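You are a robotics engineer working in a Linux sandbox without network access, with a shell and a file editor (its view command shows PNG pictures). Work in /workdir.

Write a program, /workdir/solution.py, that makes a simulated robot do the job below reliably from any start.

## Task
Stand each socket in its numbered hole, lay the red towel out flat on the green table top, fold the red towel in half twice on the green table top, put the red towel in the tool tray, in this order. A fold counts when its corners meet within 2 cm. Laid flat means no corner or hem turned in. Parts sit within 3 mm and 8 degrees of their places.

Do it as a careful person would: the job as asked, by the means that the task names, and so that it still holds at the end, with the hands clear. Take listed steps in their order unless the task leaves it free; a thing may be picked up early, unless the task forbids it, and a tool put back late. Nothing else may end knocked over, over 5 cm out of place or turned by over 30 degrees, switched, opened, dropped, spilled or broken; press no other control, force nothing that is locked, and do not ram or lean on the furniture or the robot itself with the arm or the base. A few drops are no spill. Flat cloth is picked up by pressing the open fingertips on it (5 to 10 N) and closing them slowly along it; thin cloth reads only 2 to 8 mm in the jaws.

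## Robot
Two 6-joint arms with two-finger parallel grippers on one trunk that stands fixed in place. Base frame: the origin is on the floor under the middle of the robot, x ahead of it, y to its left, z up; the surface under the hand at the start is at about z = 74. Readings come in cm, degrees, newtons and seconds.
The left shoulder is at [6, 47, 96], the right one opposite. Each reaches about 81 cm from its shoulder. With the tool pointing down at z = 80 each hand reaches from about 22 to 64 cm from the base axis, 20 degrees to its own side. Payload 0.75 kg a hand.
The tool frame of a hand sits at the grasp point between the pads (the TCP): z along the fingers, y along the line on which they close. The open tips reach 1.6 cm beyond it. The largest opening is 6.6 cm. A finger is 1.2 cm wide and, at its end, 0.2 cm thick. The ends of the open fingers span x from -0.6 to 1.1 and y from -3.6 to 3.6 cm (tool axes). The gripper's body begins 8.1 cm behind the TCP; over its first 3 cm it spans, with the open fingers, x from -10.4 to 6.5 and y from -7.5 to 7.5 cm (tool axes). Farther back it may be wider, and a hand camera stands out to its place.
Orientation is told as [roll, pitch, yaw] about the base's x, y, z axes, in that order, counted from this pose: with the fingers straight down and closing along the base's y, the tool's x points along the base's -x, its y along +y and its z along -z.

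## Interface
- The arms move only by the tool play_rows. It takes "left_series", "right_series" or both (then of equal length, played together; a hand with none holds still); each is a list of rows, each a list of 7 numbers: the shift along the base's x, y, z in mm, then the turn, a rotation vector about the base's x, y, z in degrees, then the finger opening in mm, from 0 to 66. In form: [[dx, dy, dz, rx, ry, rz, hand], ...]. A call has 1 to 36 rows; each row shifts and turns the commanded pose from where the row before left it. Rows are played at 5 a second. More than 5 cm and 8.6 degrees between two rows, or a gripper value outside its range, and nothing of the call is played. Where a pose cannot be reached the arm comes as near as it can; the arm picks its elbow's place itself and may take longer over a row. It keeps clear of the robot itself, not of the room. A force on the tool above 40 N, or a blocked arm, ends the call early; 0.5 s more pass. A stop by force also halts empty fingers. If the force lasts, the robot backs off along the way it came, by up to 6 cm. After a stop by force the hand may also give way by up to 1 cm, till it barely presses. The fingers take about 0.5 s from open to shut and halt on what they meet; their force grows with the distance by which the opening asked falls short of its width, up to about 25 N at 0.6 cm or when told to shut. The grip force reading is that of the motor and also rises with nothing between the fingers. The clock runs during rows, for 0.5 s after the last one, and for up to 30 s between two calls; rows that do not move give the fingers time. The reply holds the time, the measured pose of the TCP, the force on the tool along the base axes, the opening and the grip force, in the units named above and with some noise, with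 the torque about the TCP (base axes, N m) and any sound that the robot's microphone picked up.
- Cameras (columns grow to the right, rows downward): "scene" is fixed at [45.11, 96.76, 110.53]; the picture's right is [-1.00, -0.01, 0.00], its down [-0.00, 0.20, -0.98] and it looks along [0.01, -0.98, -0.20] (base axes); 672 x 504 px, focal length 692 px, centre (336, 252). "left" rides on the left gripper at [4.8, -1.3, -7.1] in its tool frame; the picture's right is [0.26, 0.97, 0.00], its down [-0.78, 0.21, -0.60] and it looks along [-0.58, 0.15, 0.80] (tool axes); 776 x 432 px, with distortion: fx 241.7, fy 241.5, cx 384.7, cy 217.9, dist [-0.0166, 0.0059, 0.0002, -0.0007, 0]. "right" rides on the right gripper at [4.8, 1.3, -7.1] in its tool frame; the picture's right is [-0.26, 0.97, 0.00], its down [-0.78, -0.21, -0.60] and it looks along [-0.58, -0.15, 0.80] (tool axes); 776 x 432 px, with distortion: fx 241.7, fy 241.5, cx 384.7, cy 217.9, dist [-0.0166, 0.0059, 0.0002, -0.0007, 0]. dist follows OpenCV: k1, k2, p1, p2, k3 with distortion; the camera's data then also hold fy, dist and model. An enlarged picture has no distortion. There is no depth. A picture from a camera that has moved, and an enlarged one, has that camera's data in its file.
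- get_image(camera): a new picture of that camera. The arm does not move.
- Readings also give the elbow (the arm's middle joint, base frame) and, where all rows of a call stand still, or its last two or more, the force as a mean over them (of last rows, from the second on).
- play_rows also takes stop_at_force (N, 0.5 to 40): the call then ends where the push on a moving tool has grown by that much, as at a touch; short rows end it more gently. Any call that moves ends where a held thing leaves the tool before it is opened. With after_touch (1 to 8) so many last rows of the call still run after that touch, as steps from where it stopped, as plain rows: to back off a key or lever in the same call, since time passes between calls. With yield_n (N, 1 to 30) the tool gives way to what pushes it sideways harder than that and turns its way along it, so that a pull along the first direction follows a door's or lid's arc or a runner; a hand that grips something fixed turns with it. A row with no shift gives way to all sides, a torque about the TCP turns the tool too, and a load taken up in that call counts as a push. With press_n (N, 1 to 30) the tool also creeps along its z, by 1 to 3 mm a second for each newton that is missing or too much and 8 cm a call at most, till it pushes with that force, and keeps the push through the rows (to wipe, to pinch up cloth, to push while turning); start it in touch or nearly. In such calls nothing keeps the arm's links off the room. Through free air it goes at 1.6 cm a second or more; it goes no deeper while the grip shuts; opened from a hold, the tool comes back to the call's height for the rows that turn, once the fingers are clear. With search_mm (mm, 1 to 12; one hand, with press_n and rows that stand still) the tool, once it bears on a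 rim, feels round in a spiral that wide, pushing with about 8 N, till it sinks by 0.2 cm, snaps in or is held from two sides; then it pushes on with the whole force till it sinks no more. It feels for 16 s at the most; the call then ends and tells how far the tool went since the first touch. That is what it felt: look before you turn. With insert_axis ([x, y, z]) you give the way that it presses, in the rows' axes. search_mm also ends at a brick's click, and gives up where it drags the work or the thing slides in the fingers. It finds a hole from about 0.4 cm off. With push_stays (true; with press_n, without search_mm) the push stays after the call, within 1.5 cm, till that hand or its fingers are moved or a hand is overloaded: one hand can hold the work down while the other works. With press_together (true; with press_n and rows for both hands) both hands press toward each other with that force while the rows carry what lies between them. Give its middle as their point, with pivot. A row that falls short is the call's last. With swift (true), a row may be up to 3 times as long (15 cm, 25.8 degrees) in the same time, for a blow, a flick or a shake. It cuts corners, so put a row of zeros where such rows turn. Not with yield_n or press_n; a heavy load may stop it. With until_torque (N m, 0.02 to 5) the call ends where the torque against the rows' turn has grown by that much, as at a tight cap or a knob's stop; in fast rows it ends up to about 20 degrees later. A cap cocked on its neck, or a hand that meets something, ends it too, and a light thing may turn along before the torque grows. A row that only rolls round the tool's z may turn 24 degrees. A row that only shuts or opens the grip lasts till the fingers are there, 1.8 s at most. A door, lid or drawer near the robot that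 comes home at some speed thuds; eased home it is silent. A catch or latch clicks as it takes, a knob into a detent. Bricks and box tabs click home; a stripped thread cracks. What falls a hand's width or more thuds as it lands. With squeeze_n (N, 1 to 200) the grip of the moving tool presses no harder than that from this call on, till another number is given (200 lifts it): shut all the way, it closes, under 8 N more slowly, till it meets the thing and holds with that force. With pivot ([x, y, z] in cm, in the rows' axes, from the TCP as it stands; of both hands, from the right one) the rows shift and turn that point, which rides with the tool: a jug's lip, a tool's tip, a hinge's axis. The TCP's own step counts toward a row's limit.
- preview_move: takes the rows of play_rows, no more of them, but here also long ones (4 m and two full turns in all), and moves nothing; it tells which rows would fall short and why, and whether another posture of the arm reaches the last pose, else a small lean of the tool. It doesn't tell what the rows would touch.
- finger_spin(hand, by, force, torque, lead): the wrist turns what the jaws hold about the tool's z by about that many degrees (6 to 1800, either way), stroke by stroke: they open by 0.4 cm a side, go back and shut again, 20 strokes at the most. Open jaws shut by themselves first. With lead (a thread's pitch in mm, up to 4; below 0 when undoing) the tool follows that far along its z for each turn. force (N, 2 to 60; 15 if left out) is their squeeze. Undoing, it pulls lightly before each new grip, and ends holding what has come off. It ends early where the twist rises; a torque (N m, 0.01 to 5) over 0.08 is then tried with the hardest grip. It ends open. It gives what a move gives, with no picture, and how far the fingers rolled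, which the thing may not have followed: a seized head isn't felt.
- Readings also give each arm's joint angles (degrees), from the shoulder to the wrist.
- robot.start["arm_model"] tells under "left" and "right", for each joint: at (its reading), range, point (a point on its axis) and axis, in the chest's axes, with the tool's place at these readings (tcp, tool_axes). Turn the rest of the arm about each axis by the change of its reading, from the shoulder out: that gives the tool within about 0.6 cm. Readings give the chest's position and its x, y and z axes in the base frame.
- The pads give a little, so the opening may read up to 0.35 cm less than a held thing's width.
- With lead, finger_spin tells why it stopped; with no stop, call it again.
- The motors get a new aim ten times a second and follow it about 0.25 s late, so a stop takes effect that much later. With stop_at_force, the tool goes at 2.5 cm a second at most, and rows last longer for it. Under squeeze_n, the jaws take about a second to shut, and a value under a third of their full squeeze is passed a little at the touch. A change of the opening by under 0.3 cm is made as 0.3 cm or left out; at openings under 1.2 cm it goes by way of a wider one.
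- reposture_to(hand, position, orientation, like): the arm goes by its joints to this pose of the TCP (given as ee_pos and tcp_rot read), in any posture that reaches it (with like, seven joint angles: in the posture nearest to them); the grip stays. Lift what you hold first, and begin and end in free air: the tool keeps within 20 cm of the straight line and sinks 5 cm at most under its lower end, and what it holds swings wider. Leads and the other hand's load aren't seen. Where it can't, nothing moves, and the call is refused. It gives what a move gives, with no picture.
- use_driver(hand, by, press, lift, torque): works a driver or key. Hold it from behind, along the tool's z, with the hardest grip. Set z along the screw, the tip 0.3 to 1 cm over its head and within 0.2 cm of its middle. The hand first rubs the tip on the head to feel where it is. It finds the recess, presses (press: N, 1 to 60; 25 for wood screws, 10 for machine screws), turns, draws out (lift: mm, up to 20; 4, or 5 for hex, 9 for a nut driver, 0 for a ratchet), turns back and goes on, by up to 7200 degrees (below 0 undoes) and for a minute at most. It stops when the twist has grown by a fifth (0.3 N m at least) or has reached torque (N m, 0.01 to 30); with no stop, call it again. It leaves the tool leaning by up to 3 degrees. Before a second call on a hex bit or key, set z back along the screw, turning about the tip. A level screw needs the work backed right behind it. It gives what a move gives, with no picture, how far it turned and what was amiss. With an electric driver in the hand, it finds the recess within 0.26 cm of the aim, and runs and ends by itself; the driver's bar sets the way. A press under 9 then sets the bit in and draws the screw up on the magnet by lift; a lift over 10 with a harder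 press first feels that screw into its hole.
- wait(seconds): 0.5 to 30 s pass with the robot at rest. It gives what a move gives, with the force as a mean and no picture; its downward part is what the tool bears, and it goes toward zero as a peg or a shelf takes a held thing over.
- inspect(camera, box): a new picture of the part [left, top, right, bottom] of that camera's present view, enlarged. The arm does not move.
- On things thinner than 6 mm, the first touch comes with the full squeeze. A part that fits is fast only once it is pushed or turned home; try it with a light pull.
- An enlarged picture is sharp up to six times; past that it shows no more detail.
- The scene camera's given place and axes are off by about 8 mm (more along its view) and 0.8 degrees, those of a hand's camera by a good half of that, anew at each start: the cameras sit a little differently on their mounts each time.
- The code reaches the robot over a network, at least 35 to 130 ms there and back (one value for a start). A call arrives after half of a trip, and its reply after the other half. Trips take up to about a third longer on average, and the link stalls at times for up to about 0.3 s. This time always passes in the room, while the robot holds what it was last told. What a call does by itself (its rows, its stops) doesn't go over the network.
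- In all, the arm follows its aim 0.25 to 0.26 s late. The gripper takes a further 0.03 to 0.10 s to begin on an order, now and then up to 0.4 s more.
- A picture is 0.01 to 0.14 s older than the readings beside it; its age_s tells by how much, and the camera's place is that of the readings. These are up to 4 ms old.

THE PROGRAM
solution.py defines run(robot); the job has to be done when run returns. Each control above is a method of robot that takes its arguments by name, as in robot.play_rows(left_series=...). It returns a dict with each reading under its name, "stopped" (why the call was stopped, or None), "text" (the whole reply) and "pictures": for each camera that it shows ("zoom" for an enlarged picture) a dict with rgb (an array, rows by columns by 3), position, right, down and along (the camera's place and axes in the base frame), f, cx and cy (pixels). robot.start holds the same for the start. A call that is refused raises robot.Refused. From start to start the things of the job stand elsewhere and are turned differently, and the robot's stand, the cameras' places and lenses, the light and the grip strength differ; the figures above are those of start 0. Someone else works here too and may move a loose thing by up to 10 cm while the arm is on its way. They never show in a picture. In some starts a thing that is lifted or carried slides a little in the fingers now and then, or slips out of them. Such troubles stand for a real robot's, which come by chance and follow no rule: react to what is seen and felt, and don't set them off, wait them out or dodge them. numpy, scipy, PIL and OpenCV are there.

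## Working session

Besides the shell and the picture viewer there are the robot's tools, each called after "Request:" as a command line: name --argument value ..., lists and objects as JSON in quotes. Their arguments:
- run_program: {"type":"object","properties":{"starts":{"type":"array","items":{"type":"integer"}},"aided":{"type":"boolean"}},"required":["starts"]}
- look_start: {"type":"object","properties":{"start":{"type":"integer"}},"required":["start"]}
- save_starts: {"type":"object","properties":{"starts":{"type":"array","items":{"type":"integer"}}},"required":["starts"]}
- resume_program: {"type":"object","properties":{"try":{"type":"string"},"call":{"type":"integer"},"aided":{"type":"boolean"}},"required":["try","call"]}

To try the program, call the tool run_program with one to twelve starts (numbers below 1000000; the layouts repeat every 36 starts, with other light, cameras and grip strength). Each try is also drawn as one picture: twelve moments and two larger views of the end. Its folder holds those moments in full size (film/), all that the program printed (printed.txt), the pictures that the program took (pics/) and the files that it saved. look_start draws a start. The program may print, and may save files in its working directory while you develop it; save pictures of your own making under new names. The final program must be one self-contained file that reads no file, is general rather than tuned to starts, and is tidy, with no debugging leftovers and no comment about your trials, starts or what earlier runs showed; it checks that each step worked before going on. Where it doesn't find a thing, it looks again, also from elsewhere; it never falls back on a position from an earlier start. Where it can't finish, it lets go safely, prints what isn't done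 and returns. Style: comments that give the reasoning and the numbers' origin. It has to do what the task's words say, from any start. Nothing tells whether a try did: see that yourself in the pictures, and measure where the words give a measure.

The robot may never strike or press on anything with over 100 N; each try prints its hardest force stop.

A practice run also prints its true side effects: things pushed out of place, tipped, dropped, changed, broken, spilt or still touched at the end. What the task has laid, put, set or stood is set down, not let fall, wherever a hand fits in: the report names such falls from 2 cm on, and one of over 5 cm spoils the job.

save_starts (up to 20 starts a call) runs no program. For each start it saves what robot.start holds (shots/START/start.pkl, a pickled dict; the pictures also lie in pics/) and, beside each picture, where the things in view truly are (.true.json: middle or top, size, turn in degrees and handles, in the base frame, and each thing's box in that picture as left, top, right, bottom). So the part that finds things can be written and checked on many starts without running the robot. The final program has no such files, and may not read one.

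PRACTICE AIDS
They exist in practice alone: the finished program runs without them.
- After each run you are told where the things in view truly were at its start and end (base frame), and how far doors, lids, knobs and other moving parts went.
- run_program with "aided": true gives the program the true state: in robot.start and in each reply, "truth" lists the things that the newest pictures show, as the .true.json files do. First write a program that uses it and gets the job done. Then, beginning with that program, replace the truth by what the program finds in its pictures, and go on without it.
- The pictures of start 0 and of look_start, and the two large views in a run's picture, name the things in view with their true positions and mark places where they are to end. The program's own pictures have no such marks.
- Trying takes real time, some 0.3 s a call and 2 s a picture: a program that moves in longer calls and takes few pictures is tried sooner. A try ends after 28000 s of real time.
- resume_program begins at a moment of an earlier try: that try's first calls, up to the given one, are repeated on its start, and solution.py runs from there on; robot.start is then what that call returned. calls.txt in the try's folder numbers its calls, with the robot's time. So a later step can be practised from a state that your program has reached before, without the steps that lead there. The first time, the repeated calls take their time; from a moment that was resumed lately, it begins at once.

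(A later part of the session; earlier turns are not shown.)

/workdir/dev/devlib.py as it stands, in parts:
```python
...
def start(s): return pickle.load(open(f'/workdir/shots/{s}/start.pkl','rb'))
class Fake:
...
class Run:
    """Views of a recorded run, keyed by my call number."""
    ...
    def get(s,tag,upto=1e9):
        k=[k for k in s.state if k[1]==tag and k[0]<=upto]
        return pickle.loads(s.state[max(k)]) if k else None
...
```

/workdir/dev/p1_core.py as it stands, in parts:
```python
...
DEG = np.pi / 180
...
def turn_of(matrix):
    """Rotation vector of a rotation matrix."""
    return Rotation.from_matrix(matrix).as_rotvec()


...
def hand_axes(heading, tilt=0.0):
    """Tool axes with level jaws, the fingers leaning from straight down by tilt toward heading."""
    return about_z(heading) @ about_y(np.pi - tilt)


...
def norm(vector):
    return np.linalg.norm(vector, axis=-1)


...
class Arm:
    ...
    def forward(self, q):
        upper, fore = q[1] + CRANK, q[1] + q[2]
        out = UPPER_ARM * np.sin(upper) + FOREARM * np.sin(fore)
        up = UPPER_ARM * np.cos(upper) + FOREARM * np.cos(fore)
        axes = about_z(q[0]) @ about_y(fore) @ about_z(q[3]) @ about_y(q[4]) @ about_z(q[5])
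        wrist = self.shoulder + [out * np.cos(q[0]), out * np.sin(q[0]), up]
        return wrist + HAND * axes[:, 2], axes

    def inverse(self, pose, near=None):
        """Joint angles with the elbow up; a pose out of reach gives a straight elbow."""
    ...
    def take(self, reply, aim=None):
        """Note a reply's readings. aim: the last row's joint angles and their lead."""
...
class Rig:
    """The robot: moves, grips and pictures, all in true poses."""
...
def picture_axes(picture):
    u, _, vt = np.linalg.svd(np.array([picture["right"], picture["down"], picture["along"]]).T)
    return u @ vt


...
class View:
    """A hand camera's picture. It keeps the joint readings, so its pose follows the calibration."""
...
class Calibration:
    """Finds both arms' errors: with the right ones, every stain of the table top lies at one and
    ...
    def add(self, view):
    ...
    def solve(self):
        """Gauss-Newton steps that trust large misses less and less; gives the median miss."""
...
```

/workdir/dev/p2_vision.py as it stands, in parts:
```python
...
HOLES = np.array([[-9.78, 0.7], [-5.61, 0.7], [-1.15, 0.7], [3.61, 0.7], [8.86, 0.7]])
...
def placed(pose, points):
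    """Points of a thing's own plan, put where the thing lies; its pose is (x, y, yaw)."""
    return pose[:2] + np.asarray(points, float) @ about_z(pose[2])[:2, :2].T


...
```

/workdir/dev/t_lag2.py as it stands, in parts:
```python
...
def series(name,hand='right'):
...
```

View /workdir/v/a.jpg

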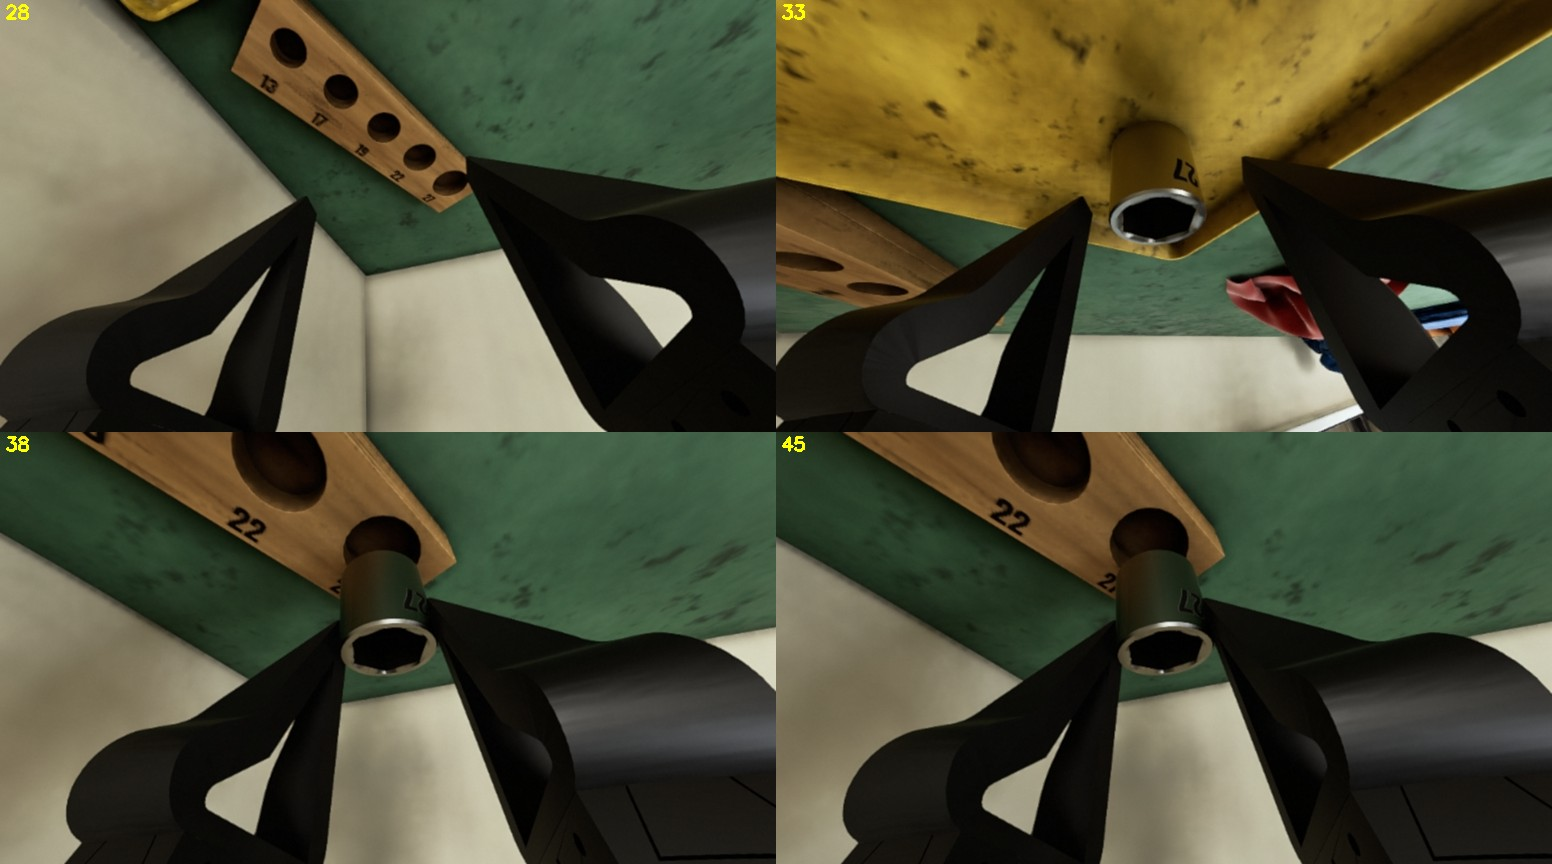

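```bash
cd /workdir/dev; cat > t_creep.py <<'P'
import sys
from devlib import *
import p1_core as C
np.set_printoptions(precision=2,suppress=True,linewidth=200)
for name in sys.argv[1:]:
    r=Run(name); rig=C.Rig(Fake(r.log[0][2])); arm=rig.right; last=None
    for c,(n,a,rep) in enumerate(r.log):
        if c and 'left_ee_pos' in rep:
            arm.take(rep); last=(c,a,rep)
        if n=='get_image' and a['camera']=='right':
            v=r.V[c]; d=arm.forward(v.read)[0]-arm.forward(arm.read)[0]
            rows=np.array(last[1].get('right_series',[[0]*7]))
            if C.norm(d)>0.06: print(name,c,'moved since',d,((v.read-arm.read)/C.DEG),'age',rep['pictures']['right'].get('age_s'),'last rows',C.norm(rows[-4:,:3]))
P
python3 t_creep.py 008_start17 008_start23 008_start6 | cut -c1-200
```

```text
008_start17 6 moved since [ 0.04  0.06 -0.03] [ 0.08  0.08 -0.06  0.03 -0.05  0.02] age 0.037 last rows [8.46 2.96 0.   0.  ]
008_start17 15 moved since [0.08 0.14 0.02] [ 0.09  0.26 -0.47  0.02  0.25  0.01] age 0.048 last rows [13.57  4.75  0.    0.  ]
008_start17 20 moved since [-0.05  0.03 -0.1 ] [ 0.04  0.1  -0.04 -0.07  0.12  0.01] age 0.025 last rows [30.92 23.13 17.95  0.  ]
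008_start17 30 moved since [0.03 0.07 0.02] [ 0.11  0.03 -0.1  -0.05  0.07  0.16] age 0.04 last rows [18.69 18.38 25.78  0.  ]
008_start17 33 moved since [ 0.06  0.09 -0.  ] [ 0.13  0.07 -0.13 -0.01 -0.    0.17] age 0.032 last rows [4.06 8.13 2.84]
008_start17 35 moved since [ 0.04  0.07 -0.02] [ 0.1   0.09 -0.1  -0.01 -0.    0.11] age 0.041 last rows [0. 0.]
008_start17 45 moved since [ 0.11 -0.05  0.03] [-0.04  0.45 -0.92 -0.03  0.22  0.03] age 0.043 last rows [12.1   6.51  6.51  3.76]
008_start17 51 moved since [ 0.01  0.03 -0.07] [ 0.05  0.01  0.14 -0.1  -0.21  0.1 ] age 0.048 last rows [3.95 3.95 3.95 1.38]
008_start23 6 moved since [-0.06  0.    0.01] [ 0.01 -0.08  0.1  -0.    0.02 -0.09] age 0.034 last rows [8.37 2.93 0.   0.  ]
008_start23 12 moved since [0.07 0.04 0.03] [ 0.03  0.18 -0.39 -0.01  0.26 -0.07] age 0.049 last rows [12.29  4.3   0.    0.  ]
008_start23 15 moved since [-0.12 -0.08 -0.01] [-0.04 -0.21  0.37  0.05 -0.08 -0.13] age 0.035 last rows [13.59  4.76  0.    0.  ]
008_start23 28 moved since [-0.07 -0.01  0.02] [-0.03 -0.09  0.08  0.04  0.12 -0.17] age 0.054 last rows [13.26 13.34 10.16  0.  ]
008_start23 31 moved since [-0.1  -0.03 -0.04] [-0.03 -0.02  0.12 -0.03  0.05 -0.03] age 0.054 last rows [3.98 7.96 2.79]
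008_start23 33 moved since [-0.08 -0.04 -0.01] [-0.06 -0.06  0.12  0.06  0.06 -0.2 ] age 0.036 last rows [0. 0.]
008_start23 36 moved since [ 0.05  0.02 -0.02] [ 0.06  0.13 -0.18 -0.1   0.1   0.07] age 0.051 last rows [17.17 16.75 16.72  0.  ]
008_start23 60 moved since [ 0.13 -0.05 -0.01] [-0.04  0.2  -0.24 -0.11  0.01 -0.05] age 0.049 last rows [12.69 12.7  20.19  0.  ]
008_start23 63 moved since [ 0.15 -0.07  0.02] [-0.14  0.11 -0.32  0.22  0.13 -0.45] age 0.049 last rows [4.26 8.51 2.98]
008_start23 65 moved since [ 0.14 -0.1  -0.  ] [-0.19  0.2  -0.38  0.21  0.18 -0.46] age 0.052 last rows [0. 0.]
008_start23 76 moved since [ 0.07  0.04 -0.02] [ 0.06  0.13 -0.2  -0.02  0.08  0.04] age 0.025 last rows [0. 0.]
008_start23 78 moved since [ 0.1  -0.01  0.01] [-0.03  0.14 -0.24  0.08  0.13 -0.17] age 0.036 last rows [31.39 31.   22.59  0.  ]
008_start23 81 moved since [ 0.07  0.   -0.01] [ 0.03  0.13 -0.18 -0.04  0.11 -0.04] age 0.046 last rows [3.95 7.9  2.77]
008_start23 83 moved since [ 0.08 -0.01  0.01] [-0.02  0.09 -0.2   0.15  0.13 -0.21] age 0.038 last rows [0. 0.]
008_start23 96 moved since [-0.11 -0.1  -0.04] [-0.21 -0.06  0.2   0.1   0.   -0.33] age 0.054 last rows [19.47 19.17 19.65  0.  ]
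008_start23 99 moved since [-0.09 -0.11 -0.01] [-0.21 -0.05  0.13 -0.07  0.1  -0.2 ] age 0.034 last rows [4.39 8.36 2.93]
008_start23 101 moved since [-0.09 -0.07  0.01] [-0.1  -0.11  0.15 -0.09  0.03 -0.07] age 0.05 last rows [0. 0.]
008_start23 120 moved since [ 0.08 -0.01 -0.01] [-0.01  0.1  -0.13 -0.03 -0.02 -0.08] age 0.023 last rows [16.29 16.05 25.03  0.  ]
008_start23 123 moved since [ 0.1   0.02 -0.03] [ 0.04  0.16 -0.24  0.1   0.08 -0.14] age 0.027 last rows [4.02 8.05 2.82]
008_start23 125 moved since [ 0.08 -0.01  0.01] [ 0.01  0.09 -0.23  0.12  0.17 -0.18] age 0.039 last rows [0. 0.]
008_start6 6 moved since [ 0.06  0.1  -0.  ] [ 0.16  0.14 -0.18  0.03  0.06  0.15] age 0.049 last rows [8.51 2.98 0.   0.  ]
008_start6 12 moved since [-0.07 -0.03  0.06] [-0.03 -0.19  0.23  0.03 -0.04 -0.1 ] age 0.031 last rows [12.23  4.28  0.    0.  ]
008_start6 15 moved since [0.04 0.17 0.06] [ 0.21  0.15 -0.39 -0.16  0.23  0.25] age 0.046 last rows [13.61  4.76  0.    0.  ]
008_start6 20 moved since [-0.11 -0.01  0.06] [-0.   -0.28  0.43 -0.02 -0.1   0.03] age 0.033 last rows [32.26 24.37 18.63  0.  ]
008_start6 29 moved since [-0.15 -0.03  0.05] [-0.09 -0.26  0.26  0.11  0.01 -0.22] age 0.022 last rows [22.84 22.55 25.03  0.  ]
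008_start6 32 moved since [-0.15 -0.02  0.03] [-0.1  -0.21  0.27  0.2  -0.05 -0.29] age 0.045 last rows [3.55 7.09 2.48]
008_start6 34 moved since [-0.16 -0.02  0.03] [-0.12 -0.23  0.29  0.24 -0.08 -0.37] age 0.048 last rows [0. 0.]
008_start6 46 moved since [-0.14 -0.01  0.03] [ 0.06 -0.27  0.25  0.13  0.02 -0.04] age 0.03 last rows [34.25 32.49 19.57  0.  ]
008_start6 49 moved since [-0.12 -0.05  0.02] [-0.08 -0.22  0.28  0.09 -0.15 -0.13] age 0.021 last rows [4.12 8.25 2.89]
008_start6 51 moved since [-0.11 -0.02  0.04] [ 0.03 -0.21  0.22  0.13 -0.03 -0.12] age 0.034 last rows [0. 0.]
008_start6 54 moved since [0.01 0.04 0.05] [ 0.04  0.05 -0.19 -0.    0.19  0.  ] age 0.02 last rows [30.65 29.34 16.53  0.  ]
008_start6 64 moved since [-0.   -0.01  0.06] [-0.01 -0.07 -0.01  0.02  0.08 -0.07] age 0.018 last rows [27.51 21.94 39.16  0.  ]
008_start6 76 moved since [-0.01 -0.03  0.05] [-0.06 -0.03 -0.06  0.09  0.15 -0.16] age 0.029 last rows [32.21 11.27  0.    0.  ]
008_start6 83 moved since [ 0.01 -0.01  0.06] [-0.01 -0.02 -0.11  0.02  0.15 -0.07] age 0.026 last rows [31.4  10.99  0.    0.  ]
008_start6 97 moved since [-0.02 -0.03  0.07] [-0.03 -0.06 -0.04  0.01  0.14 -0.04] age 0.032 last rows [31.14 10.9   0.    0.  ]
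008_start6 99 moved since [-0.05  0.   -0.04] [ 0.01  0.01  0.03 -0.01  0.09 -0.18] age 0.032 last rows [30.64 28.55 17.71  0.  ]
008_start6 106 moved since [-0.03  0.01  0.05] [ 0.   -0.08  0.02  0.01  0.13  0.01] age 0.048 last rows [32.   29.24 18.21  0.  ]
008_start6 111 moved since [ 0.   -0.05  0.05] [-0.06 -0.01 -0.08  0.    0.12 -0.11] age 0.028 last rows [31.68 11.09  0.    0.  ]
008_start6 113 moved since [-0.15 -0.    0.01] [-0.04 -0.23  0.27  0.19 -0.03 -0.17] age 0.028 last rows [24.64 24.21 21.52  0.  ]
008_start6 116 moved since [-0.14 -0.04  0.04] [-0.1  -0.23  0.28  0.13 -0.06 -0.24] age 0.032 last rows [4.49 8.39 2.94]
008_start6 118 moved since [-0.16 -0.02  0.01] [-0.07 -0.2   0.29  0.17 -0.09 -0.17] age 0.038 last rows [0. 0.]
008_start6 126 moved since [-0.03 -0.04  0.04] [-0.05 -0.06  0.03  0.07  0.1  -0.07] age 0.02 last rows [4.86 4.86 4.86 1.7 ]
008_start6 132 moved since [-0.03  0.01  0.07] [ 0.01 -0.25  0.36  0.01 -0.11  0.04] age 0.046 last rows [32.87]
008_start6 142 moved since [-0.13 -0.01 -0.  ] [-0.19 -0.21  0.22  0.3  -0.06 -0.47] age 0.048 last rows [31.   30.46 19.81  0.  ]
008_start6 145 moved since [-0.14 -0.03 -0.  ] [-0.17 -0.13  0.23  0.09 -0.1  -0.24] age 0.029 last rows [4.18 8.35 2.92]
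008_start6 147 moved since [-0.17 -0.03 -0.02] [-0.19 -0.13  0.28  0.04 -0.13 -0.14] age 0.044 last rows [0. 0.]
008_start6 158 moved since [-0.04 -0.02  0.05] [-0.04 -0.08  0.04  0.08  0.13 -0.16] age 0.05 last rows [0. 0.]
008_start6 160 moved since [-0.05 -0.07 -0.02] [-0.12 -0.05  0.11  0.15 -0.02 -0.28] age 0.04 last rows [32.01 31.81 25.04  0.  ]
008_start6 163 moved since [-0.07 -0.05  0.03] [-0.09 -0.14  0.12  0.24  0.03 -0.35] age 0.034 last rows [4.33 7.99 2.8 ]
008_start6 165 moved since [-0.06 -0.06  0.04] [-0.1  -0.15  0.15  0.17 -0.02 -0.3 ] age 0.04 last rows [0. 0.]
008_start6 168 moved since [-0.04 -0.02  0.04] [-0.01 -0.08  0.06 -0.05  0.09  0.02] age 0.037 last rows [29.18 27.46 15.92  0.  ]
```

```bash
cd /workdir/dev; cat > t_fk.py <<'P'
import sys
from devlib import *
import p1_core as C
from scipy.spatial.transform import Rotation
np.set_printoptions(precision=3,suppress=True,linewidth=200)
r=Run(sys.argv[1]); rig=C.Rig(Fake(r.log[0][2])); arm=rig.right
print(arm.given_mount[0])
for c,(n,a,rep) in enumerate(r.log):
    if 'left_ee_pos' in rep:
        q=np.array(rep['right_joint angles'])[C.MOVING_JOINTS]*C.DEG*arm.signs
        p,ax=arm.forward(q); A=Rotation.from_euler("xyz", rep["right_tcp_rot"], degrees=True).as_matrix()@C.hand_axes(0); P=np.array(rep['right_ee_pos'])
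    if n=='get_image' and a['camera']=='right' and c<int(sys.argv[2]):
        pic=rep['pictures']['right']
        print(c,'fk-ee',p-P,C.turn_of(ax@A.T)/C.DEG,'mount by ee',A.T@(np.array(pic['position'])-P),C.turn_of(A.T@C.picture_axes(pic)@arm.given_mount[1].T)/C.DEG,'by fk',ax.T@(np.array(pic['position'])-p), 'dq',np.abs(arm.inverse((P,A),q)-q).max()/C.DEG)
print(rep if 0 else pic)
P
python3 t_fk.py 008_start23 105
```

```text
[ 4.79   1.166 -7.067]
3 fk-ee [-0.004  0.002  0.024] [0.067 0.002 0.018] mount by ee [ 4.793  1.186 -7.095] [ 0.019  0.025 -0.063] by fk [ 4.779  1.194 -7.074] dq 0.054664980144962655
6 fk-ee [-0.017  0.049 -0.034] [0.02  0.09  0.157] mount by ee [ 4.836  1.191 -7.063] [-0.017  0.043 -0.1  ] by fk [ 4.865  1.164 -7.091] dq 0.08438475069075119
9 fk-ee [-0.016  0.024  0.002] [-0.007  0.1    0.061] mount by ee [ 4.754  1.175 -7.089] [-0.017  0.029 -0.056] by fk [ 4.75   1.151 -7.085] dq 0.1345048906831333
12 fk-ee [-0.021 -0.02  -0.062] [0.019 0.138 0.005] mount by ee [ 4.734  1.222 -7.075] [ 0.016  0.042 -0.1  ] by fk [ 4.721  1.252 -7.116] dq 0.1087393978954508
15 fk-ee [-0.008  0.01   0.013] [-0.026 -0.001  0.03 ] mount by ee [ 4.889  1.258 -7.093] [-0.076  0.011 -0.055] by fk [ 4.901  1.254 -7.078] dq 0.034975969259027705
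18 fk-ee [-0.04   0.074 -0.033] [0.018 0.036 0.106] mount by ee [ 4.811  1.202 -7.056] [ 0.045  0.038 -0.058] by fk [ 4.787  1.135 -7.086] dq 0.1699524792102586
20 fk-ee [ 0.005  0.002 -0.004] [-0.068  0.012  0.072] mount by ee [ 4.779  1.171 -7.045] [ 0.008 -0.    -0.084] by fk [ 4.783  1.17  -7.049] dq 0.08413284598683181
26 fk-ee [ 0.011  0.023 -0.015] [0.024 0.015 0.042] mount by ee [ 4.79   1.16  -7.059] [-0.049  0.057 -0.037] by fk [ 4.797  1.144 -7.074] dq 0.0479825567373517
28 fk-ee [0.001 0.019 0.011] [-0.046  0.036  0.144] mount by ee [ 4.834  1.192 -7.11 ] [-0.095  0.035 -0.104] by fk [ 4.855  1.199 -7.098] dq 0.10093646523131576
31 fk-ee [ 0.009  0.033 -0.025] [-0.039  0.053  0.056] mount by ee [ 4.865  1.212 -7.066] [-0.101  0.104 -0.018] by fk [ 4.897  1.207 -7.091] dq 0.11716933110884052
33 fk-ee [ 0.033 -0.021  0.029] [-0.047 -0.015  0.11 ] mount by ee [ 4.864  1.193 -7.088] [-0.092  0.051 -0.082] by fk [ 4.874  1.242 -7.06 ] dq 0.11689855592194343
36 fk-ee [-0.008 -0.034 -0.021] [-0.024  0.082 -0.06 ] mount by ee [ 4.76   1.214 -7.036] [ 0.078  0.003 -0.059] by fk [ 4.77   1.234 -7.056] dq 0.10020229145616227
43 fk-ee [-0.016 -0.008 -0.042] [ 0.055  0.068 -0.041] mount by ee [ 4.748  1.202 -7.05 ] [-0.017  0.045 -0.026] by fk [ 4.738  1.213 -7.081] dq 0.07261140202731695
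45 fk-ee [ 0.019 -0.018 -0.005] [-0.026  0.036  0.057] mount by ee [ 4.791  1.172 -7.081] [-0.01  0.06 -0.1 ] by fk [ 4.806  1.198 -7.087] dq 0.09728647240911012
50 fk-ee [-0.014 -0.04   0.016] [-0.071  0.026  0.052] mount by ee [ 4.783  1.175 -7.073] [ 0.018  0.076 -0.113] by fk [ 4.775  1.214 -7.054] dq 0.06475181187938372
52 fk-ee [0.013 0.023 0.007] [-0.053  0.008  0.054] mount by ee [ 4.793  1.172 -7.052] [ 0.03   0.033 -0.088] by fk [ 4.808  1.151 -7.048] dq 0.08596085153054031
58 fk-ee [0.024 0.019 0.051] [ 0.035 -0.07   0.088] mount by ee [ 4.788  1.192 -7.076] [-0.037  0.022 -0.088] by fk [ 4.814  1.187 -7.037] dq 0.14146632899127035
60 fk-ee [-0.04   0.035 -0.022] [0.009 0.058 0.071] mount by ee [ 4.751  1.284 -7.039] [-0.038 -0.076 -0.089] by fk [ 4.708  1.325 -7.048] dq 0.07125133181521513
63 fk-ee [ 0.036  0.019 -0.01 ] [ 0.097 -0.038  0.053] mount by ee [ 4.709  1.302 -7.071] [ 0.002  0.026 -0.069] by fk [ 4.701  1.275 -7.067] dq 0.19669026371650933
65 fk-ee [-0.027 -0.01  -0.03 ] [0.063 0.138 0.044] mount by ee [ 4.688  1.31  -7.034] [ 0.088  0.007 -0.046] by fk [ 4.695  1.33  -7.062] dq 0.28693468226202745
68 fk-ee [-0.04   0.005 -0.032] [-0.017  0.053  0.001] mount by ee [ 4.77   1.21  -7.043] [ 0.074  0.014 -0.035] by fk [ 4.729  1.22  -7.062] dq 0.07947658179928523
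76 fk-ee [-0.006  0.04   0.003] [-0.006  0.017  0.042] mount by ee [ 4.752  1.236 -7.037] [ 0.008 -0.009 -0.03 ] by fk [ 4.731  1.207 -7.025] dq 0.046052009746144915
78 fk-ee [-0.005  0.043  0.01 ] [ 0.024  0.055 -0.001] mount by ee [ 4.72   1.235 -7.057] [ 0.047  0.015 -0.046] by fk [ 4.696  1.206 -7.033] dq 0.10889605489301951
81 fk-ee [-0.049 -0.    -0.01 ] [-0.068  0.094  0.074] mount by ee [ 4.755  1.221 -7.036] [ 0.065 -0.036 -0.09 ] by fk [ 4.719  1.254 -7.038] dq 0.07085462219241015
83 fk-ee [-0.026  0.023 -0.006] [0.022 0.055 0.023] mount by ee [ 4.731  1.224 -7.056] [ 0.046  0.009 -0.024] by fk [ 4.702  1.227 -7.049] dq 0.11404755727337286
86 fk-ee [0.015 0.028 0.027] [ 0.054 -0.012  0.027] mount by ee [ 4.802  1.174 -7.061] [-0.041  0.011 -0.071] by fk [ 4.823  1.156 -7.038] dq 0.09043104522839737
94 fk-ee [ 0.001 -0.026  0.021] [-0.054  0.03  -0.019] mount by ee [ 4.78   1.181 -7.086] [ 0.027 -0.003 -0.075] by fk [ 4.789  1.201 -7.065] dq 0.0971730728457819
96 fk-ee [-0.001 -0.005 -0.011] [-0.052 -0.054  0.114] mount by ee [ 4.907  1.249 -7.057] [-0.088 -0.019 -0.014] by fk [ 4.903  1.255 -7.064] dq 0.06322457036276068
99 fk-ee [0.031 0.023 0.017] [-0.043 -0.009  0.185] mount by ee [ 4.908  1.227 -7.092] [-0.129  0.035 -0.042] by fk [ 4.938  1.274 -7.078] dq 0.18598775588405903
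101 fk-ee [ 0.022 -0.006  0.004] [-0.078 -0.038  0.046] mount by ee [ 4.86   1.235 -7.099] [-0.056  0.046 -0.043] by fk [ 4.865  1.258 -7.089] dq 0.17924203646925185
104 fk-ee [-0.01   0.021  0.011] [0.008 0.066 0.024] mount by ee [ 4.788  1.149 -7.056] [-0.018  0.066 -0.017] by fk [ 4.789  1.132 -7.036] dq 0.10374224784796143
{'position': array([ 49.17, -45.3 ,  87.66]), 'right': array([0.219, 0.976, 0.022]), 'down': array([ 0.596, -0.151,  0.788]), 'along': array([ 0.772, -0.16 , -0.615]), 'f': 241.7, 'cx': 384.7, 'cy': 217.9, 'fy': 241.5, 'dist': array([-0.017,  0.006,  0.   , -0.001,  0.   ]), 'model': 'radial', 'age_s': 0.031}
```

```bash
cd /workdir/dev; cat > t_cal2.py <<'P'
import sys
from devlib import *
import p1_core as C
np.set_printoptions(precision=2,suppress=True,linewidth=200)
old=C.View.__init__
for name in sys.argv[1:]:
  for mode in (0,1):
    def init(s,p,arm):
        old(s,p,arm)
        if mode: s.read=arm.read.copy()
    C.View.__init__=init
    r=Run(name)
    for a in r.rig.arms: a.errors=np.zeros(12)
    cal=C.Calibration(r.rig)
    for c in sorted(r.V)[:12]: cal.add(r.V[c])
    m=cal.solve(); e=r.rig.right.errors
    print(name,mode,'%.3f'%m,e[:6]/C.DEG,e[6:9],e[9:]/C.DEG)
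P
python3 t_cal2.py 008_start17 008_start23 008_start6 008_start0 008_start4 008_start13
```

```text
008_start17 0 0.443 [ 0.37  0.07 -0.32  0.27 -1.74  3.4 ] [0.36 0.1  0.02] [ 0.27 -0.49  0.1 ]
008_start17 1 0.489 [ 0.46  0.18 -0.42  0.3  -1.7   3.34] [ 0.3   0.   -0.01] [ 0.25 -0.48  0.1 ]
008_start23 0 0.575 [-1.09 -0.36 -0.08  2.78  1.75 -0.52] [ 0.04 -0.24  0.68] [-0.91 -0.44  0.  ]
008_start23 1 0.557 [-1.16 -0.54  0.1   2.78  1.82 -0.53] [ 0.13 -0.17  0.78] [-0.92 -0.54 -0.  ]
008_start6 0 0.567 [ 0.93  0.05  0.24 -2.01 -0.52 -1.04] [-0.06 -0.06  0.1 ] [-0.07 -0.02 -0.03]
008_start6 1 0.570 [ 0.96  0.09  0.21 -1.98 -0.57 -1.1 ] [-0.16 -0.17  0.03] [-0.07  0.09 -0.02]
008_start0 0 0.342 [ 0.33  0.02 -0.   -1.52 -1.63 -2.24] [ 0.17  0.71 -0.69] [ 0.19 -0.13 -0.1 ]
008_start0 1 0.375 [ 0.37  0.19 -0.26 -1.65 -1.49 -2.22] [ 0.24  0.77 -0.75] [ 0.09 -0.07 -0.1 ]
008_start4 0 0.532 [-0.83 -0.28 -0.11  4.86 -1.16 -1.86] [ 0.28  0.17 -0.59] [ 0.36 -0.08 -0.06]
008_start4 1 0.546 [-0.94 -0.34  0.08  4.88 -1.29 -1.96] [ 0.35  0.17 -0.66] [ 0.39  0.   -0.06]
008_start13 0 0.469 [ 0.73  0.14 -0.15 -1.25  2.26 -2.41] [-0.5   0.23  0.13] [ 0.05 -0.1  -0.09]
008_start13 1 0.481 [ 0.66  0.18 -0.2  -1.17  2.2  -2.51] [-0.38  0.17  0.1 ] [ 0.08 -0.03 -0.08]
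```

```bash
cd /workdir/runs; for s in 0 13; do echo == $s; cut -c1-150 008_start$s/notes.txt | grep -v "check grip\|in hand\|at socket\|calibration\|wall\|find_\|pick\|slide look" | head -48; done
```

```text
== 0
[c18 t23 w52] tray [ 47.9  -47.2    3.09] standing {0: array([ 54.93, -42.45]), 1: array([ 39.26, -52.24]), 2: array([ 47.48, -47.06]), 3: array([ 54.
[c18 t23 w56] slide 1 [-10.98  -6.34] from [ 78.15 -44.9    1.34] to [ 69.28 -51.72   1.03] cost 7.82 1.26
[c22 t39 w72] hooked [ 77.23 -50.06  75.72] [-0.14 -0.08 -0.37]
[c23 t40 w75] slid [ 73.57 -51.99  75.75] [-0.14 -0.26 -0.39] [12.9  0.8 -3.4]
[c24 t42 w78] slid [ 70.09 -54.31  75.81] [-0.31 -0.05 -0.45] [11.6 -0.5 -1.6]
[c25 t44 w80] slid [ 66.32 -56.52  75.85] [-0.21  0.05 -0.5 ] [ 8.6 -0.8  0.8]
[c28 t48 w89] slid to [ 66.97 -51.33   1.28  76.45  -0.    -0.  ]
[c28 t48 w89] PLACE 4 [np.float64(15.0), np.float64(15.0)] [np.float64(-30.0), np.float64(0.0)] R 62.96
[c34 t56 w102] gripped 3.65 4 [ 40.06 -41.68  74.36] 0.64
[c38 t61 w114] over hole [ 66.93 -51.31   1.28  76.49   0.    -0.  ] 48.50
[c38 t61 w115] foot [-0.83 -0.06  0.89]
[c39 t63 w118] again [ 0.19 -0.01  1.95]
[c40 t64 w120] lower 1.00 [ 0.34 -0.03  1.14] [-11.9  -0.4  -0.9]
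[c41 t65 w122] lower 0.45 [-0.21  0.18  0.51] [-8.  -0.7 -0.7]
[c42 t66 w123] lower 0.15 [0.04 0.03 0.06] [-5.   0.6 -0.2]
[c43 t67 w125] lower -0.90 [0.49 0.1  0.05] [1.1 0.3 8.9]
[c44 t67 w127] over hole [ 66.97 -51.31   1.28  76.47   0.    -0.  ] 48.67
[c44 t67 w128] foot [0.48 0.08 0.06]
[c45 t69 w131] again [-0.4   0.03  1.17]
[c46 t70 w133] lower 1.00 [ 0.04 -0.05  1.29] [-4.5 -0.1  0.3]
[c47 t71 w135] lower 0.45 [ 0.1  -0.19  0.48] [-2.3 -0.6 -0.1]
[c48 t72 w137] lower 0.15 [ 0.04 -0.02  0.09] [-4.8 -1.1 -0.1]
[c49 t73 w139] lower -0.90 [ 0.06  0.   -0.15] [-11.7  -1.4   5.8]
[c50 t73 w140] over hole [ 67.03 -51.25   1.28  76.49   0.    -0.  ] 47.68
[c50 t73 w141] foot [-0.   -0.03 -0.27]
[c51 t75 w145] again [-0.13  0.01  1.07]
[c52 t76 w147] lower 0.97 [ 0.4  -0.04  1.77] [-13.3  -1.1  -2.3]
[c53 t78 w150] lower 0.45 [0.02 0.12 0.37] [-0.2 -0.6  0.6]
[c54 t78 w151] lower 0.15 [0.02 0.02 0.28] [3.  1.1 0.4]
[c55 t80 w153] lower -0.90 [-0.22 -0.08 -1.15] [-3.2  0.6  0.4]
[c56 t81 w156] bottom [ 0.02 -0.06 -1.64] [3.5 0.7 3.1]
[c58 t82 w160] seated [ 0.17 -0.08  0.02] [-0.02 -0.    1.  ] 0.55
[c58 t82 w160] PLACE 3 [np.float64(15.0), np.float64(15.0)] [np.float64(-10.0), np.float64(0.0)] R 61.40
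[c64 t90 w172] gripped 2.97 3 [ 54.54 -52.89  74.3 ] 0.59
[c68 t94 w182] over hole [ 67.01 -51.28   1.28  76.46   0.    -0.  ] 48.35
[c68 t94 w183] foot [-0.58 -0.22  1.37]
[c69 t96 w185] again [0.12 0.02 2.06]
[c70 t97 w188] lower 1.00 [0.35 0.03 1.46] [-1.2 -1.   0.7]
[c71 t98 w190] lower 0.45 [-0.09  0.2   0.49] [-1.9 -0.5 -0.8]
[c72 t99 w192] lower 0.15 [0.19 0.06 0.28] [2.2 0.  0.8]
[c73 t100 w196] lower -0.90 [-0.07 -0.03 -0.98] [-0.7  0.3  1.8]
[c74 t102 w199] bottom [ 0.05 -0.03 -1.54] [-1.4  0.1  7.2]
[c76 t103 w202] seated [ 0.02 -0.03  0.11] [ 0. -0.  1.] 0.49
[c76 t103 w202] slide 2 [6.94 6.94] from [ 67.01 -51.28   1.28] to [ 73.38 -44.92   1.27] cost 3.26 0.96
[c80 t108 w216] STOPPED stopped in row 6 (right hand): the force on the tool passed its limit at 40 N (the readings are from after the stop); the comm
[c80 t108 w216] hooked [ 66.83 -52.3   78.34] [-0.36  0.06 -2.96]
[c83 t113 w227] slid to [ 66.97 -51.3    1.28  76.43  -0.    -0.  ]
[c83 t113 w227] slide 2 [6.94 6.94] from [ 66.97 -51.3    1.28] to [ 73.35 -44.95   1.27] cost 3.27 0.97
== 13
[c18 t24 w56] tray [ 38.6  -46.6    1.62] standing {0: array([ 43.75, -53.33]), 1: array([ 32.65, -38.37]), 2: array([ 38.46, -46.13]), 3: array([ 33.
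[c18 t24 w60] slide 0 [-13.08  -3.5 ] from [ 76.03 -40.6    0.17] to [ 63.36 -43.11   0.25] cost 12.61 0.52
[c22 t38 w76] slid to [ 76.02 -40.58   0.17  76.5   -0.    -0.  ]
[c22 t38 w77] slide 0 [-13.08  -3.5 ] from [ 76.02 -40.58   0.17] to [ 63.35 -43.09   0.25] cost 12.60 0.52
[c26 t44 w84] hooked [ 66.74 -41.44  75.33] [-0.12 -0.02  0.02]
[c27 t46 w87] slid [ 62.35 -42.58  75.74] [-0.09 -0.05 -0.39] [ 8.   0.7 -2.3]
[c28 t48 w90] slid [ 58.01 -43.78  75.71] [-0.1  -0.   -0.36] [ 7.2  0.4 -0.9]
[c29 t50 w93] slid [ 53.67 -44.85  75.7 ] [-0.13 -0.1  -0.35] [6.9 1.9 1. ]
[c32 t54 w101] slid to [ 62.81 -43.39   0.22  76.5   -0.    -0.  ]
[c32 t54 w101] PLACE 4 [np.float64(20.0), np.float64(20.0)] [np.float64(60.0), np.float64(10.0)] R 65.59
[c38 t62 w115] gripped 3.66 4 [ 43.14 -38.37  74.44] 0.64
[c42 t68 w127] over hole [ 62.81 -43.4    0.22  76.58   0.    -0.  ] 18.38
[c42 t68 w128] foot [-0.73  0.05  0.59]
[c43 t70 w131] again [0.38 0.08 2.81]
[c44 t71 w134] lower 1.00 [0.13 0.01 0.42] [ 2.3  0.6 -0.1]
[c45 t72 w135] lower 0.32 [-0.18 -0.09  0.27] [-2.1  0.3 -0.8]
[c46 t73 w137] lower 0.15 [ 0.08 -0.11  0.14] [ 1.2  0.4 -0.3]
[c47 t75 w139] lower -0.90 [ 0.05 -0.02 -0.8 ] [-5.2  0.6 -0.6]
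[c48 t76 w142] bottom [ 0.17  0.01 -1.58] [ 1.9 -0.9  4.5]
[c50 t77 w146] seated [0.1  0.02 0.02] [-0. -0.  1.] 0.61
[c50 t77 w146] PLACE 3 [np.float64(15.0), np.float64(15.0)] [np.float64(-90.0), np.float64(0.0)] R 60.38
[c56 t88 w162] gripped 3.00 3 [ 33.29 -53.88  74.39] 0.84
[c60 t94 w174] over hole [ 62.86 -43.37   0.22  76.61  -0.     0.  ] 22.20
[c60 t94 w175] foot [-0.29 -0.21  0.7 ]
[c61 t96 w178] lower 0.60 [-0.18 -0.04  0.34] [-7.  -0.5  0.5]
[c62 t96 w180] lower 0.24 [-0.02 -0.04  0.3 ] [-6.  -0.8 -0.4]
[c63 t97 w181] lower 0.15 [0.06 0.07 0.15] [-6.2 -0.2  0.4]
[c64 t99 w184] lower -0.90 [ 0.27  0.04 -0.36] [-3.6  0.   3. ]
[c65 t100 w188] bottom [ 0.35  0.03 -1.87] [0.9 0.  6.8]
[c67 t101 w192] seated [0.19 0.1  0.03] [ 0. -0.  1.] 0.55
[c67 t101 w192] slide 2 [11.41  3.06] from [ 62.86 -43.37   0.22] to [ 73.44 -40.66   0.12] cost 2.69 0.54
[c71 t108 w205] STOPPED stopped in row 5 (right hand): the force on the tool passed its limit at 40 N (the readings are from after the stop); the comm
[c71 t108 w205] hooked [ 62.69 -42.77  78.53] [-0.45 -0.   -3.15]
[c74 t112 w213] slid to [ 63.91 -43.18   0.22  76.58  -0.    -0.  ]
[c74 t112 w213] slide 2 [10.45  2.8 ] from [ 63.91 -43.18   0.22] to [ 73.52 -40.71   0.12] cost 2.48 0.54
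[c78 t117 w222] slid to [ 63.9  -43.18   0.22  76.57  -0.    -0.  ]
[c78 t117 w222] slide 2 [10.45  2.8 ] from [ 63.9  -43.18   0.22] to [ 73.51 -40.71   0.12] cost 2.48 0.54
[c82 t121 w230] slid to [ 63.87 -43.17   0.22  76.56  -0.    -0.  ]
[c82 t121 w230] slide 2 [10.45  2.8 ] from [ 63.87 -43.17   0.22] to [ 73.48 -40.71   0.12] cost 2.49 0.54
[c86 t126 w238] slid to [ 63.85 -43.17   0.22  76.6   -0.    -0.  ]
[c86 t126 w238] slide 2 [10.45  2.8 ] from [ 63.85 -43.17   0.22] to [ 73.46 -40.7    0.12] cost 2.49 0.54
[c90 t131 w247] slid to [ 63.88 -43.19   0.22  76.59  -0.    -0.  ]
[c90 t131 w248] slide 2 [10.45  2.8 ] from [ 63.88 -43.19   0.22] to [ 73.49 -40.73   0.12] cost 2.49 0.54
[c94 t136 w256] slid to [ 63.87 -43.18   0.22  76.57  -0.    -0.  ]
[c94 t136 w256] PLACE 2 [np.float64(15.0), np.float64(15.0)] [np.float64(60.0), np.float64(0.0)] R 56.74
[c100 t144 w269] gripped 2.67 2 [ 38.41 -46.13  74.53] 0.64
[c104 t150 w282] over hole [ 63.84 -43.14   0.22  76.58  -0.    -0.  ] 18.31
[c104 t150 w283] foot [-0.75 -0.09  1.08]
```

```bash
cd /workdir/dev; cat > t_err.py <<'P'
import sys,re,glob
from devlib import *
from p2_vision import *
np.set_printoptions(precision=2,suppress=True,linewidth=200)
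N=['thirteen','seventeen','nineteen','twenty-two','twenty-seven']
E=[]
for d in sorted(glob.glob('/workdir/runs/%s_*'%sys.argv[1])):
    log=pickle.load(open(d+'/log.pkl','rb')); T={}; TT=[]
    for n,a,r in log:
        T=dict(T); T.update({t['name']:t for t in r.get('truth',[])}); TT.append(T)
    i=None; first=False
    for l in open(d+'/notes.txt'):
        m=re.match(r'\[c(\d+) .*?\] PLACE (\d) \[np.float64\((\d+)',l)
        if m: i=int(m[2]); tilt=m[3]; first=True
        m=re.match(r'\[c(\d+) .*?\] (foot) \[([^\]]*)\]',l)
        if m:
            c=int(m[1]); est=np.array(m[3].split(),float); T=TT[c]; s=T[N[i]+' millimetre socket']; b=T['socket block']
            tr=np.r_[np.array(s['centre'][:2])-placed(np.r_[b['centre'][:2],b['yaw']*DEG],HOLES[i]),s['centre'][2]-1.9-76.6]
            if first: print(d[-7:],c,i,'tilt',tilt,'est-true',est-tr,'socket tilt',s['tilt']); E.append(est-tr)
            first=False
E=np.array(E); E=E[np.abs(E).max(1)<1]; print(E.mean(0),E.std(0))
P
python3 t_err.py 008
```

```text
_start0 38 4 tilt 15 est-true [-0.06  0.05  0.09] socket tilt 2
_start0 68 3 tilt 15 est-true [ 0.01 -0.06  0.07] socket tilt 1
_start0 134 2 tilt 20 est-true [-0.09 -0.01  0.19] socket tilt 1
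_start0 158 1 tilt 15 est-true [ 0.58 -0.1  -0.43] socket tilt 8
start13 42 4 tilt 20 est-true [-0.11 -0.12  0.09] socket tilt 2
start13 60 3 tilt 15 est-true [-0.   -0.07 -0.2 ] socket tilt 2
start13 104 2 tilt 15 est-true [-0.22 -0.04  0.18] socket tilt 3
start13 122 1 tilt 15 est-true [-0.02 -0.07  0.08] socket tilt 1
start17 38 4 tilt 20 est-true [0.1  0.06 0.14] socket tilt 1
start23 36 4 tilt 15 est-true [ 0.08 -0.01  0.09] socket tilt 2
start23 68 3 tilt 15 est-true [ 0.06  0.07 -0.09] socket tilt 1
start23 86 2 tilt 15 est-true [ 0.05  0.12 -0.09] socket tilt 1
start23 104 1 tilt 15 est-true [ 0.11  0.06 -0.04] socket tilt 1
start23 128 0 tilt 15 est-true [-0.08  0.1  -0.06] socket tilt 2
_start4 28 0 tilt 30 est-true [ 0.1   0.05 -0.07] socket tilt 1
_start6 37 0 tilt 20 est-true [-0.04 -0.01  0.06] socket tilt 2
_start6 54 1 tilt 15 est-true [-0.12 -0.11  0.04] socket tilt 2
_start6 121 2 tilt 15 est-true [-0.11  0.07  0.17] socket tilt 1
_start6 150 3 tilt 15 est-true [ 0.06 -0.05 -0.31] socket tilt 1
_start6 168 4 tilt 15 est-true [-0.04 -0.02  0.1 ] socket tilt 2
[ 0.01 -0.01  0.  ] [0.16 0.07 0.16]
```

```bash
cd /workdir/dev; cat > t_lag3.py <<'P'
from t_lag2 import *
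import glob,os
S=[]
for d in sorted(glob.glob('/workdir/runs/008_*')):
    S.append(series(os.path.basename(d)))
for j,name in ((0,'waist'),(1,'shoulder'),(2,'elbow'),(3,'froll'),(4,'wrist'),(5,'roll')):
  for lo,hi in ((25,45),(45,57),(57,75)):
    cls={}
    for s in S:
        for a,b in zip(s,s[1:]):
            if b['reset'] or a['reset'] or b['opts'] or not lo<b['R']<hi or abs(a['R']-b['R'])>3 or max(a['force'][2],b['force'][2])>3.5: continue
            if len(b['path'])>8: continue
            def last(o):
                p=o['path'][:,j]; d=p[-1]-p[max(0,len(p)-4)]; m=(o['read']-o['before'])[j]
                return int(np.sign(d)) if abs(d)>0.15*C.DEG and abs(m)>0.15*C.DEG and d*m>0 else 0
            la,lb=last(a),last(b)
            if la and lb: cls.setdefault((la,lb),[]).append(((b['path'][-1]-b['read'])-(a['path'][-1]-a['read']))[j]/C.DEG)
    print(name,(lo,hi),{k:'%.2f±%.2f(%d)'%(np.median(v),np.std(v),len(v)) for k,v in sorted(cls.items())})
P
python3 t_lag3.py
```

```text
waist (25, 45) {(-1, -1): '0.06±0.09(5)', (-1, 1): '0.20±0.13(2)', (1, -1): '-0.19±0.04(3)', (1, 1): '0.00±0.15(5)'}
waist (45, 57) {(-1, -1): '-0.00±0.06(2)', (-1, 1): '0.25±0.00(1)', (1, 1): '0.04±0.00(1)'}
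waist (57, 75) {(-1, -1): '0.05±0.02(2)', (-1, 1): '0.31±0.04(4)', (1, -1): '-0.23±0.00(1)', (1, 1): '0.03±0.13(2)'}
shoulder (25, 45) {(-1, 1): '0.10±0.01(2)', (1, 1): '0.02±0.10(20)'}
shoulder (45, 57) {(-1, -1): '-0.60±0.16(3)', (-1, 1): '2.70±0.81(10)', (1, -1): '-2.59±0.09(5)', (1, 1): '0.03±0.10(21)'}
shoulder (57, 75) {(-1, -1): '-0.40±0.22(2)', (-1, 1): '3.02±0.74(8)', (1, -1): '-2.91±0.67(8)', (1, 1): '0.01±0.26(53)'}
elbow (25, 45) {(-1, 1): '0.71±0.00(1)', (1, -1): '-0.82±0.21(2)', (1, 1): '-0.10±0.16(27)'}
elbow (45, 57) {(-1, -1): '-0.49±0.49(3)', (-1, 1): '-0.08±0.16(3)', (1, -1): '-0.29±0.47(5)', (1, 1): '0.04±0.16(5)'}
elbow (57, 75) {(-1, -1): '-0.21±1.34(14)', (-1, 1): '0.10±1.59(10)', (1, -1): '-0.99±0.30(8)', (1, 1): '0.04±0.55(3)'}
froll (25, 45) {(-1, -1): '0.10±0.41(21)', (1, 1): '0.12±0.35(17)'}
froll (45, 57) {(-1, -1): '0.11±0.28(3)', (-1, 1): '0.08±0.22(3)', (1, -1): '0.05±0.26(6)', (1, 1): '-0.35±0.22(2)'}
froll (57, 75) {(-1, -1): '0.19±0.16(5)', (-1, 1): '-0.03±0.28(13)', (1, -1): '-0.23±0.25(12)', (1, 1): '-0.07±0.13(4)'}
wrist (25, 45) {(-1, -1): '-0.07±0.21(36)'}
wrist (45, 57) {(-1, -1): '0.09±0.29(17)', (-1, 1): '0.18±0.14(6)', (1, -1): '-0.35±0.29(9)', (1, 1): '0.10±0.00(1)'}
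wrist (57, 75) {(-1, -1): '0.05±0.73(31)', (-1, 1): '0.15±0.45(12)', (1, -1): '-0.23±0.56(25)', (1, 1): '0.06±0.96(8)'}
roll (25, 45) {(-1, -1): '0.16±0.45(17)', (1, 1): '-0.15±0.49(21)'}
roll (45, 57) {(-1, -1): '0.54±0.25(3)', (-1, 1): '-0.04±0.23(7)', (1, -1): '0.06±0.37(5)', (1, 1): '-0.06±0.09(3)'}
roll (57, 75) {(-1, -1): '-0.03±0.22(2)', (-1, 1): '0.33±0.16(4)', (1, -1): '-0.02±0.43(5)', (1, 1): '-0.14±0.08(4)'}
```

```bash
cd /workdir/dev; cat > t_lag4.py <<'P'
from t_lag2 import *
import glob,os
from scipy.optimize import least_squares
S=[series(os.path.basename(d)) for d in sorted(glob.glob('/workdir/runs/00[78]_*'))]
rig=C.Rig(Fake(start(0))); arm=rig.right
def levers(q):
    u,f=q[1]+C.CRANK,q[1]+q[2]; e=C.UPPER_ARM*np.sin(u); w=e+C.FOREARM*np.sin(f); p,a=arm.forward(q); out=np.array([np.cos(q[0]),np.sin(q[0])])
    t=w+10*a[:2,2]@out
    return np.array([t,t,t-e,t-w,t-w,0])
for j,name in ((0,'waist'),(1,'shoulder'),(2,'elbow'),(4,'wrist')):
    X=[];Y=[]
    for s in S:
        prev=None
        for o in s:
            if o['reset'] or o['opts'] or o['oor']: prev=None; continue
            p=o['path'][:,j]; 
            if len(p)<3 or o['force'][2]>4: continue
            d=p[-1]-p[max(0,len(p)-5)]; m=(o['read']-o['before'])[j]
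            seg=np.diff(p[max(0,len(p)-5):])
            if abs(d)<(4 if j==1 else 1.5 if j==2 else .6)*C.DEG and not (abs(m)>.5*C.DEG and len(p)<6 and d*m>0): continue
            if (seg*d<-1e-7).any(): continue
            sg=np.sign(d); L=levers(o['read'])[j]; x=np.array([sg,sg*L,L,d/C.DEG]); y=(p[-1]-o['read'][j])/C.DEG
            if prev is not None: X.append(x-prev[0]); Y.append(y-prev[1])
            prev=(x,y)
    X=np.array(X);Y=np.array(Y)
    for cols in ([0],[0,1,2],[0,1,2,3]):
        r=least_squares(lambda b:X[:,cols]@b-Y,np.zeros(len(cols)),loss='soft_l1',f_scale=.15)
        print(name,len(Y),np.round(r.x,4).tolist(),'mad %.2f'%(1.48*np.median(np.abs(r.fun))), 'p90 %.2f'%np.percentile(np.abs(r.fun),90))
P
python3 t_lag4.py
```

```text
waist 158 [0.1125] mad 0.35 p90 0.55
waist 158 [0.534, -0.009, -0.0023] mad 0.34 p90 0.55
waist 158 [0.5364, -0.009, -0.0022, -0.0008] mad 0.34 p90 0.55
shoulder 356 [1.1818] mad 0.37 p90 1.14
shoulder 356 [0.5771, 0.0148, -0.0329] mad 0.27 p90 0.75
shoulder 356 [0.5254, 0.0152, -0.034, 0.0055] mad 0.28 p90 0.75
elbow 348 [0.4834] mad 0.62 p90 1.58
elbow 348 [-0.3167, 0.0295, -0.0768] mad 0.56 p90 1.48
elbow 348 [0.2091, 0.0029, -0.0507, 0.0334] mad 0.55 p90 1.40
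wrist 448 [0.2613] mad 0.58 p90 1.73
wrist 448 [0.4329, -0.0588, 0.218] mad 0.55 p90 1.56
wrist 448 [0.2917, -0.0726, 0.2954, 0.0318] mad 0.53 p90 1.60
```

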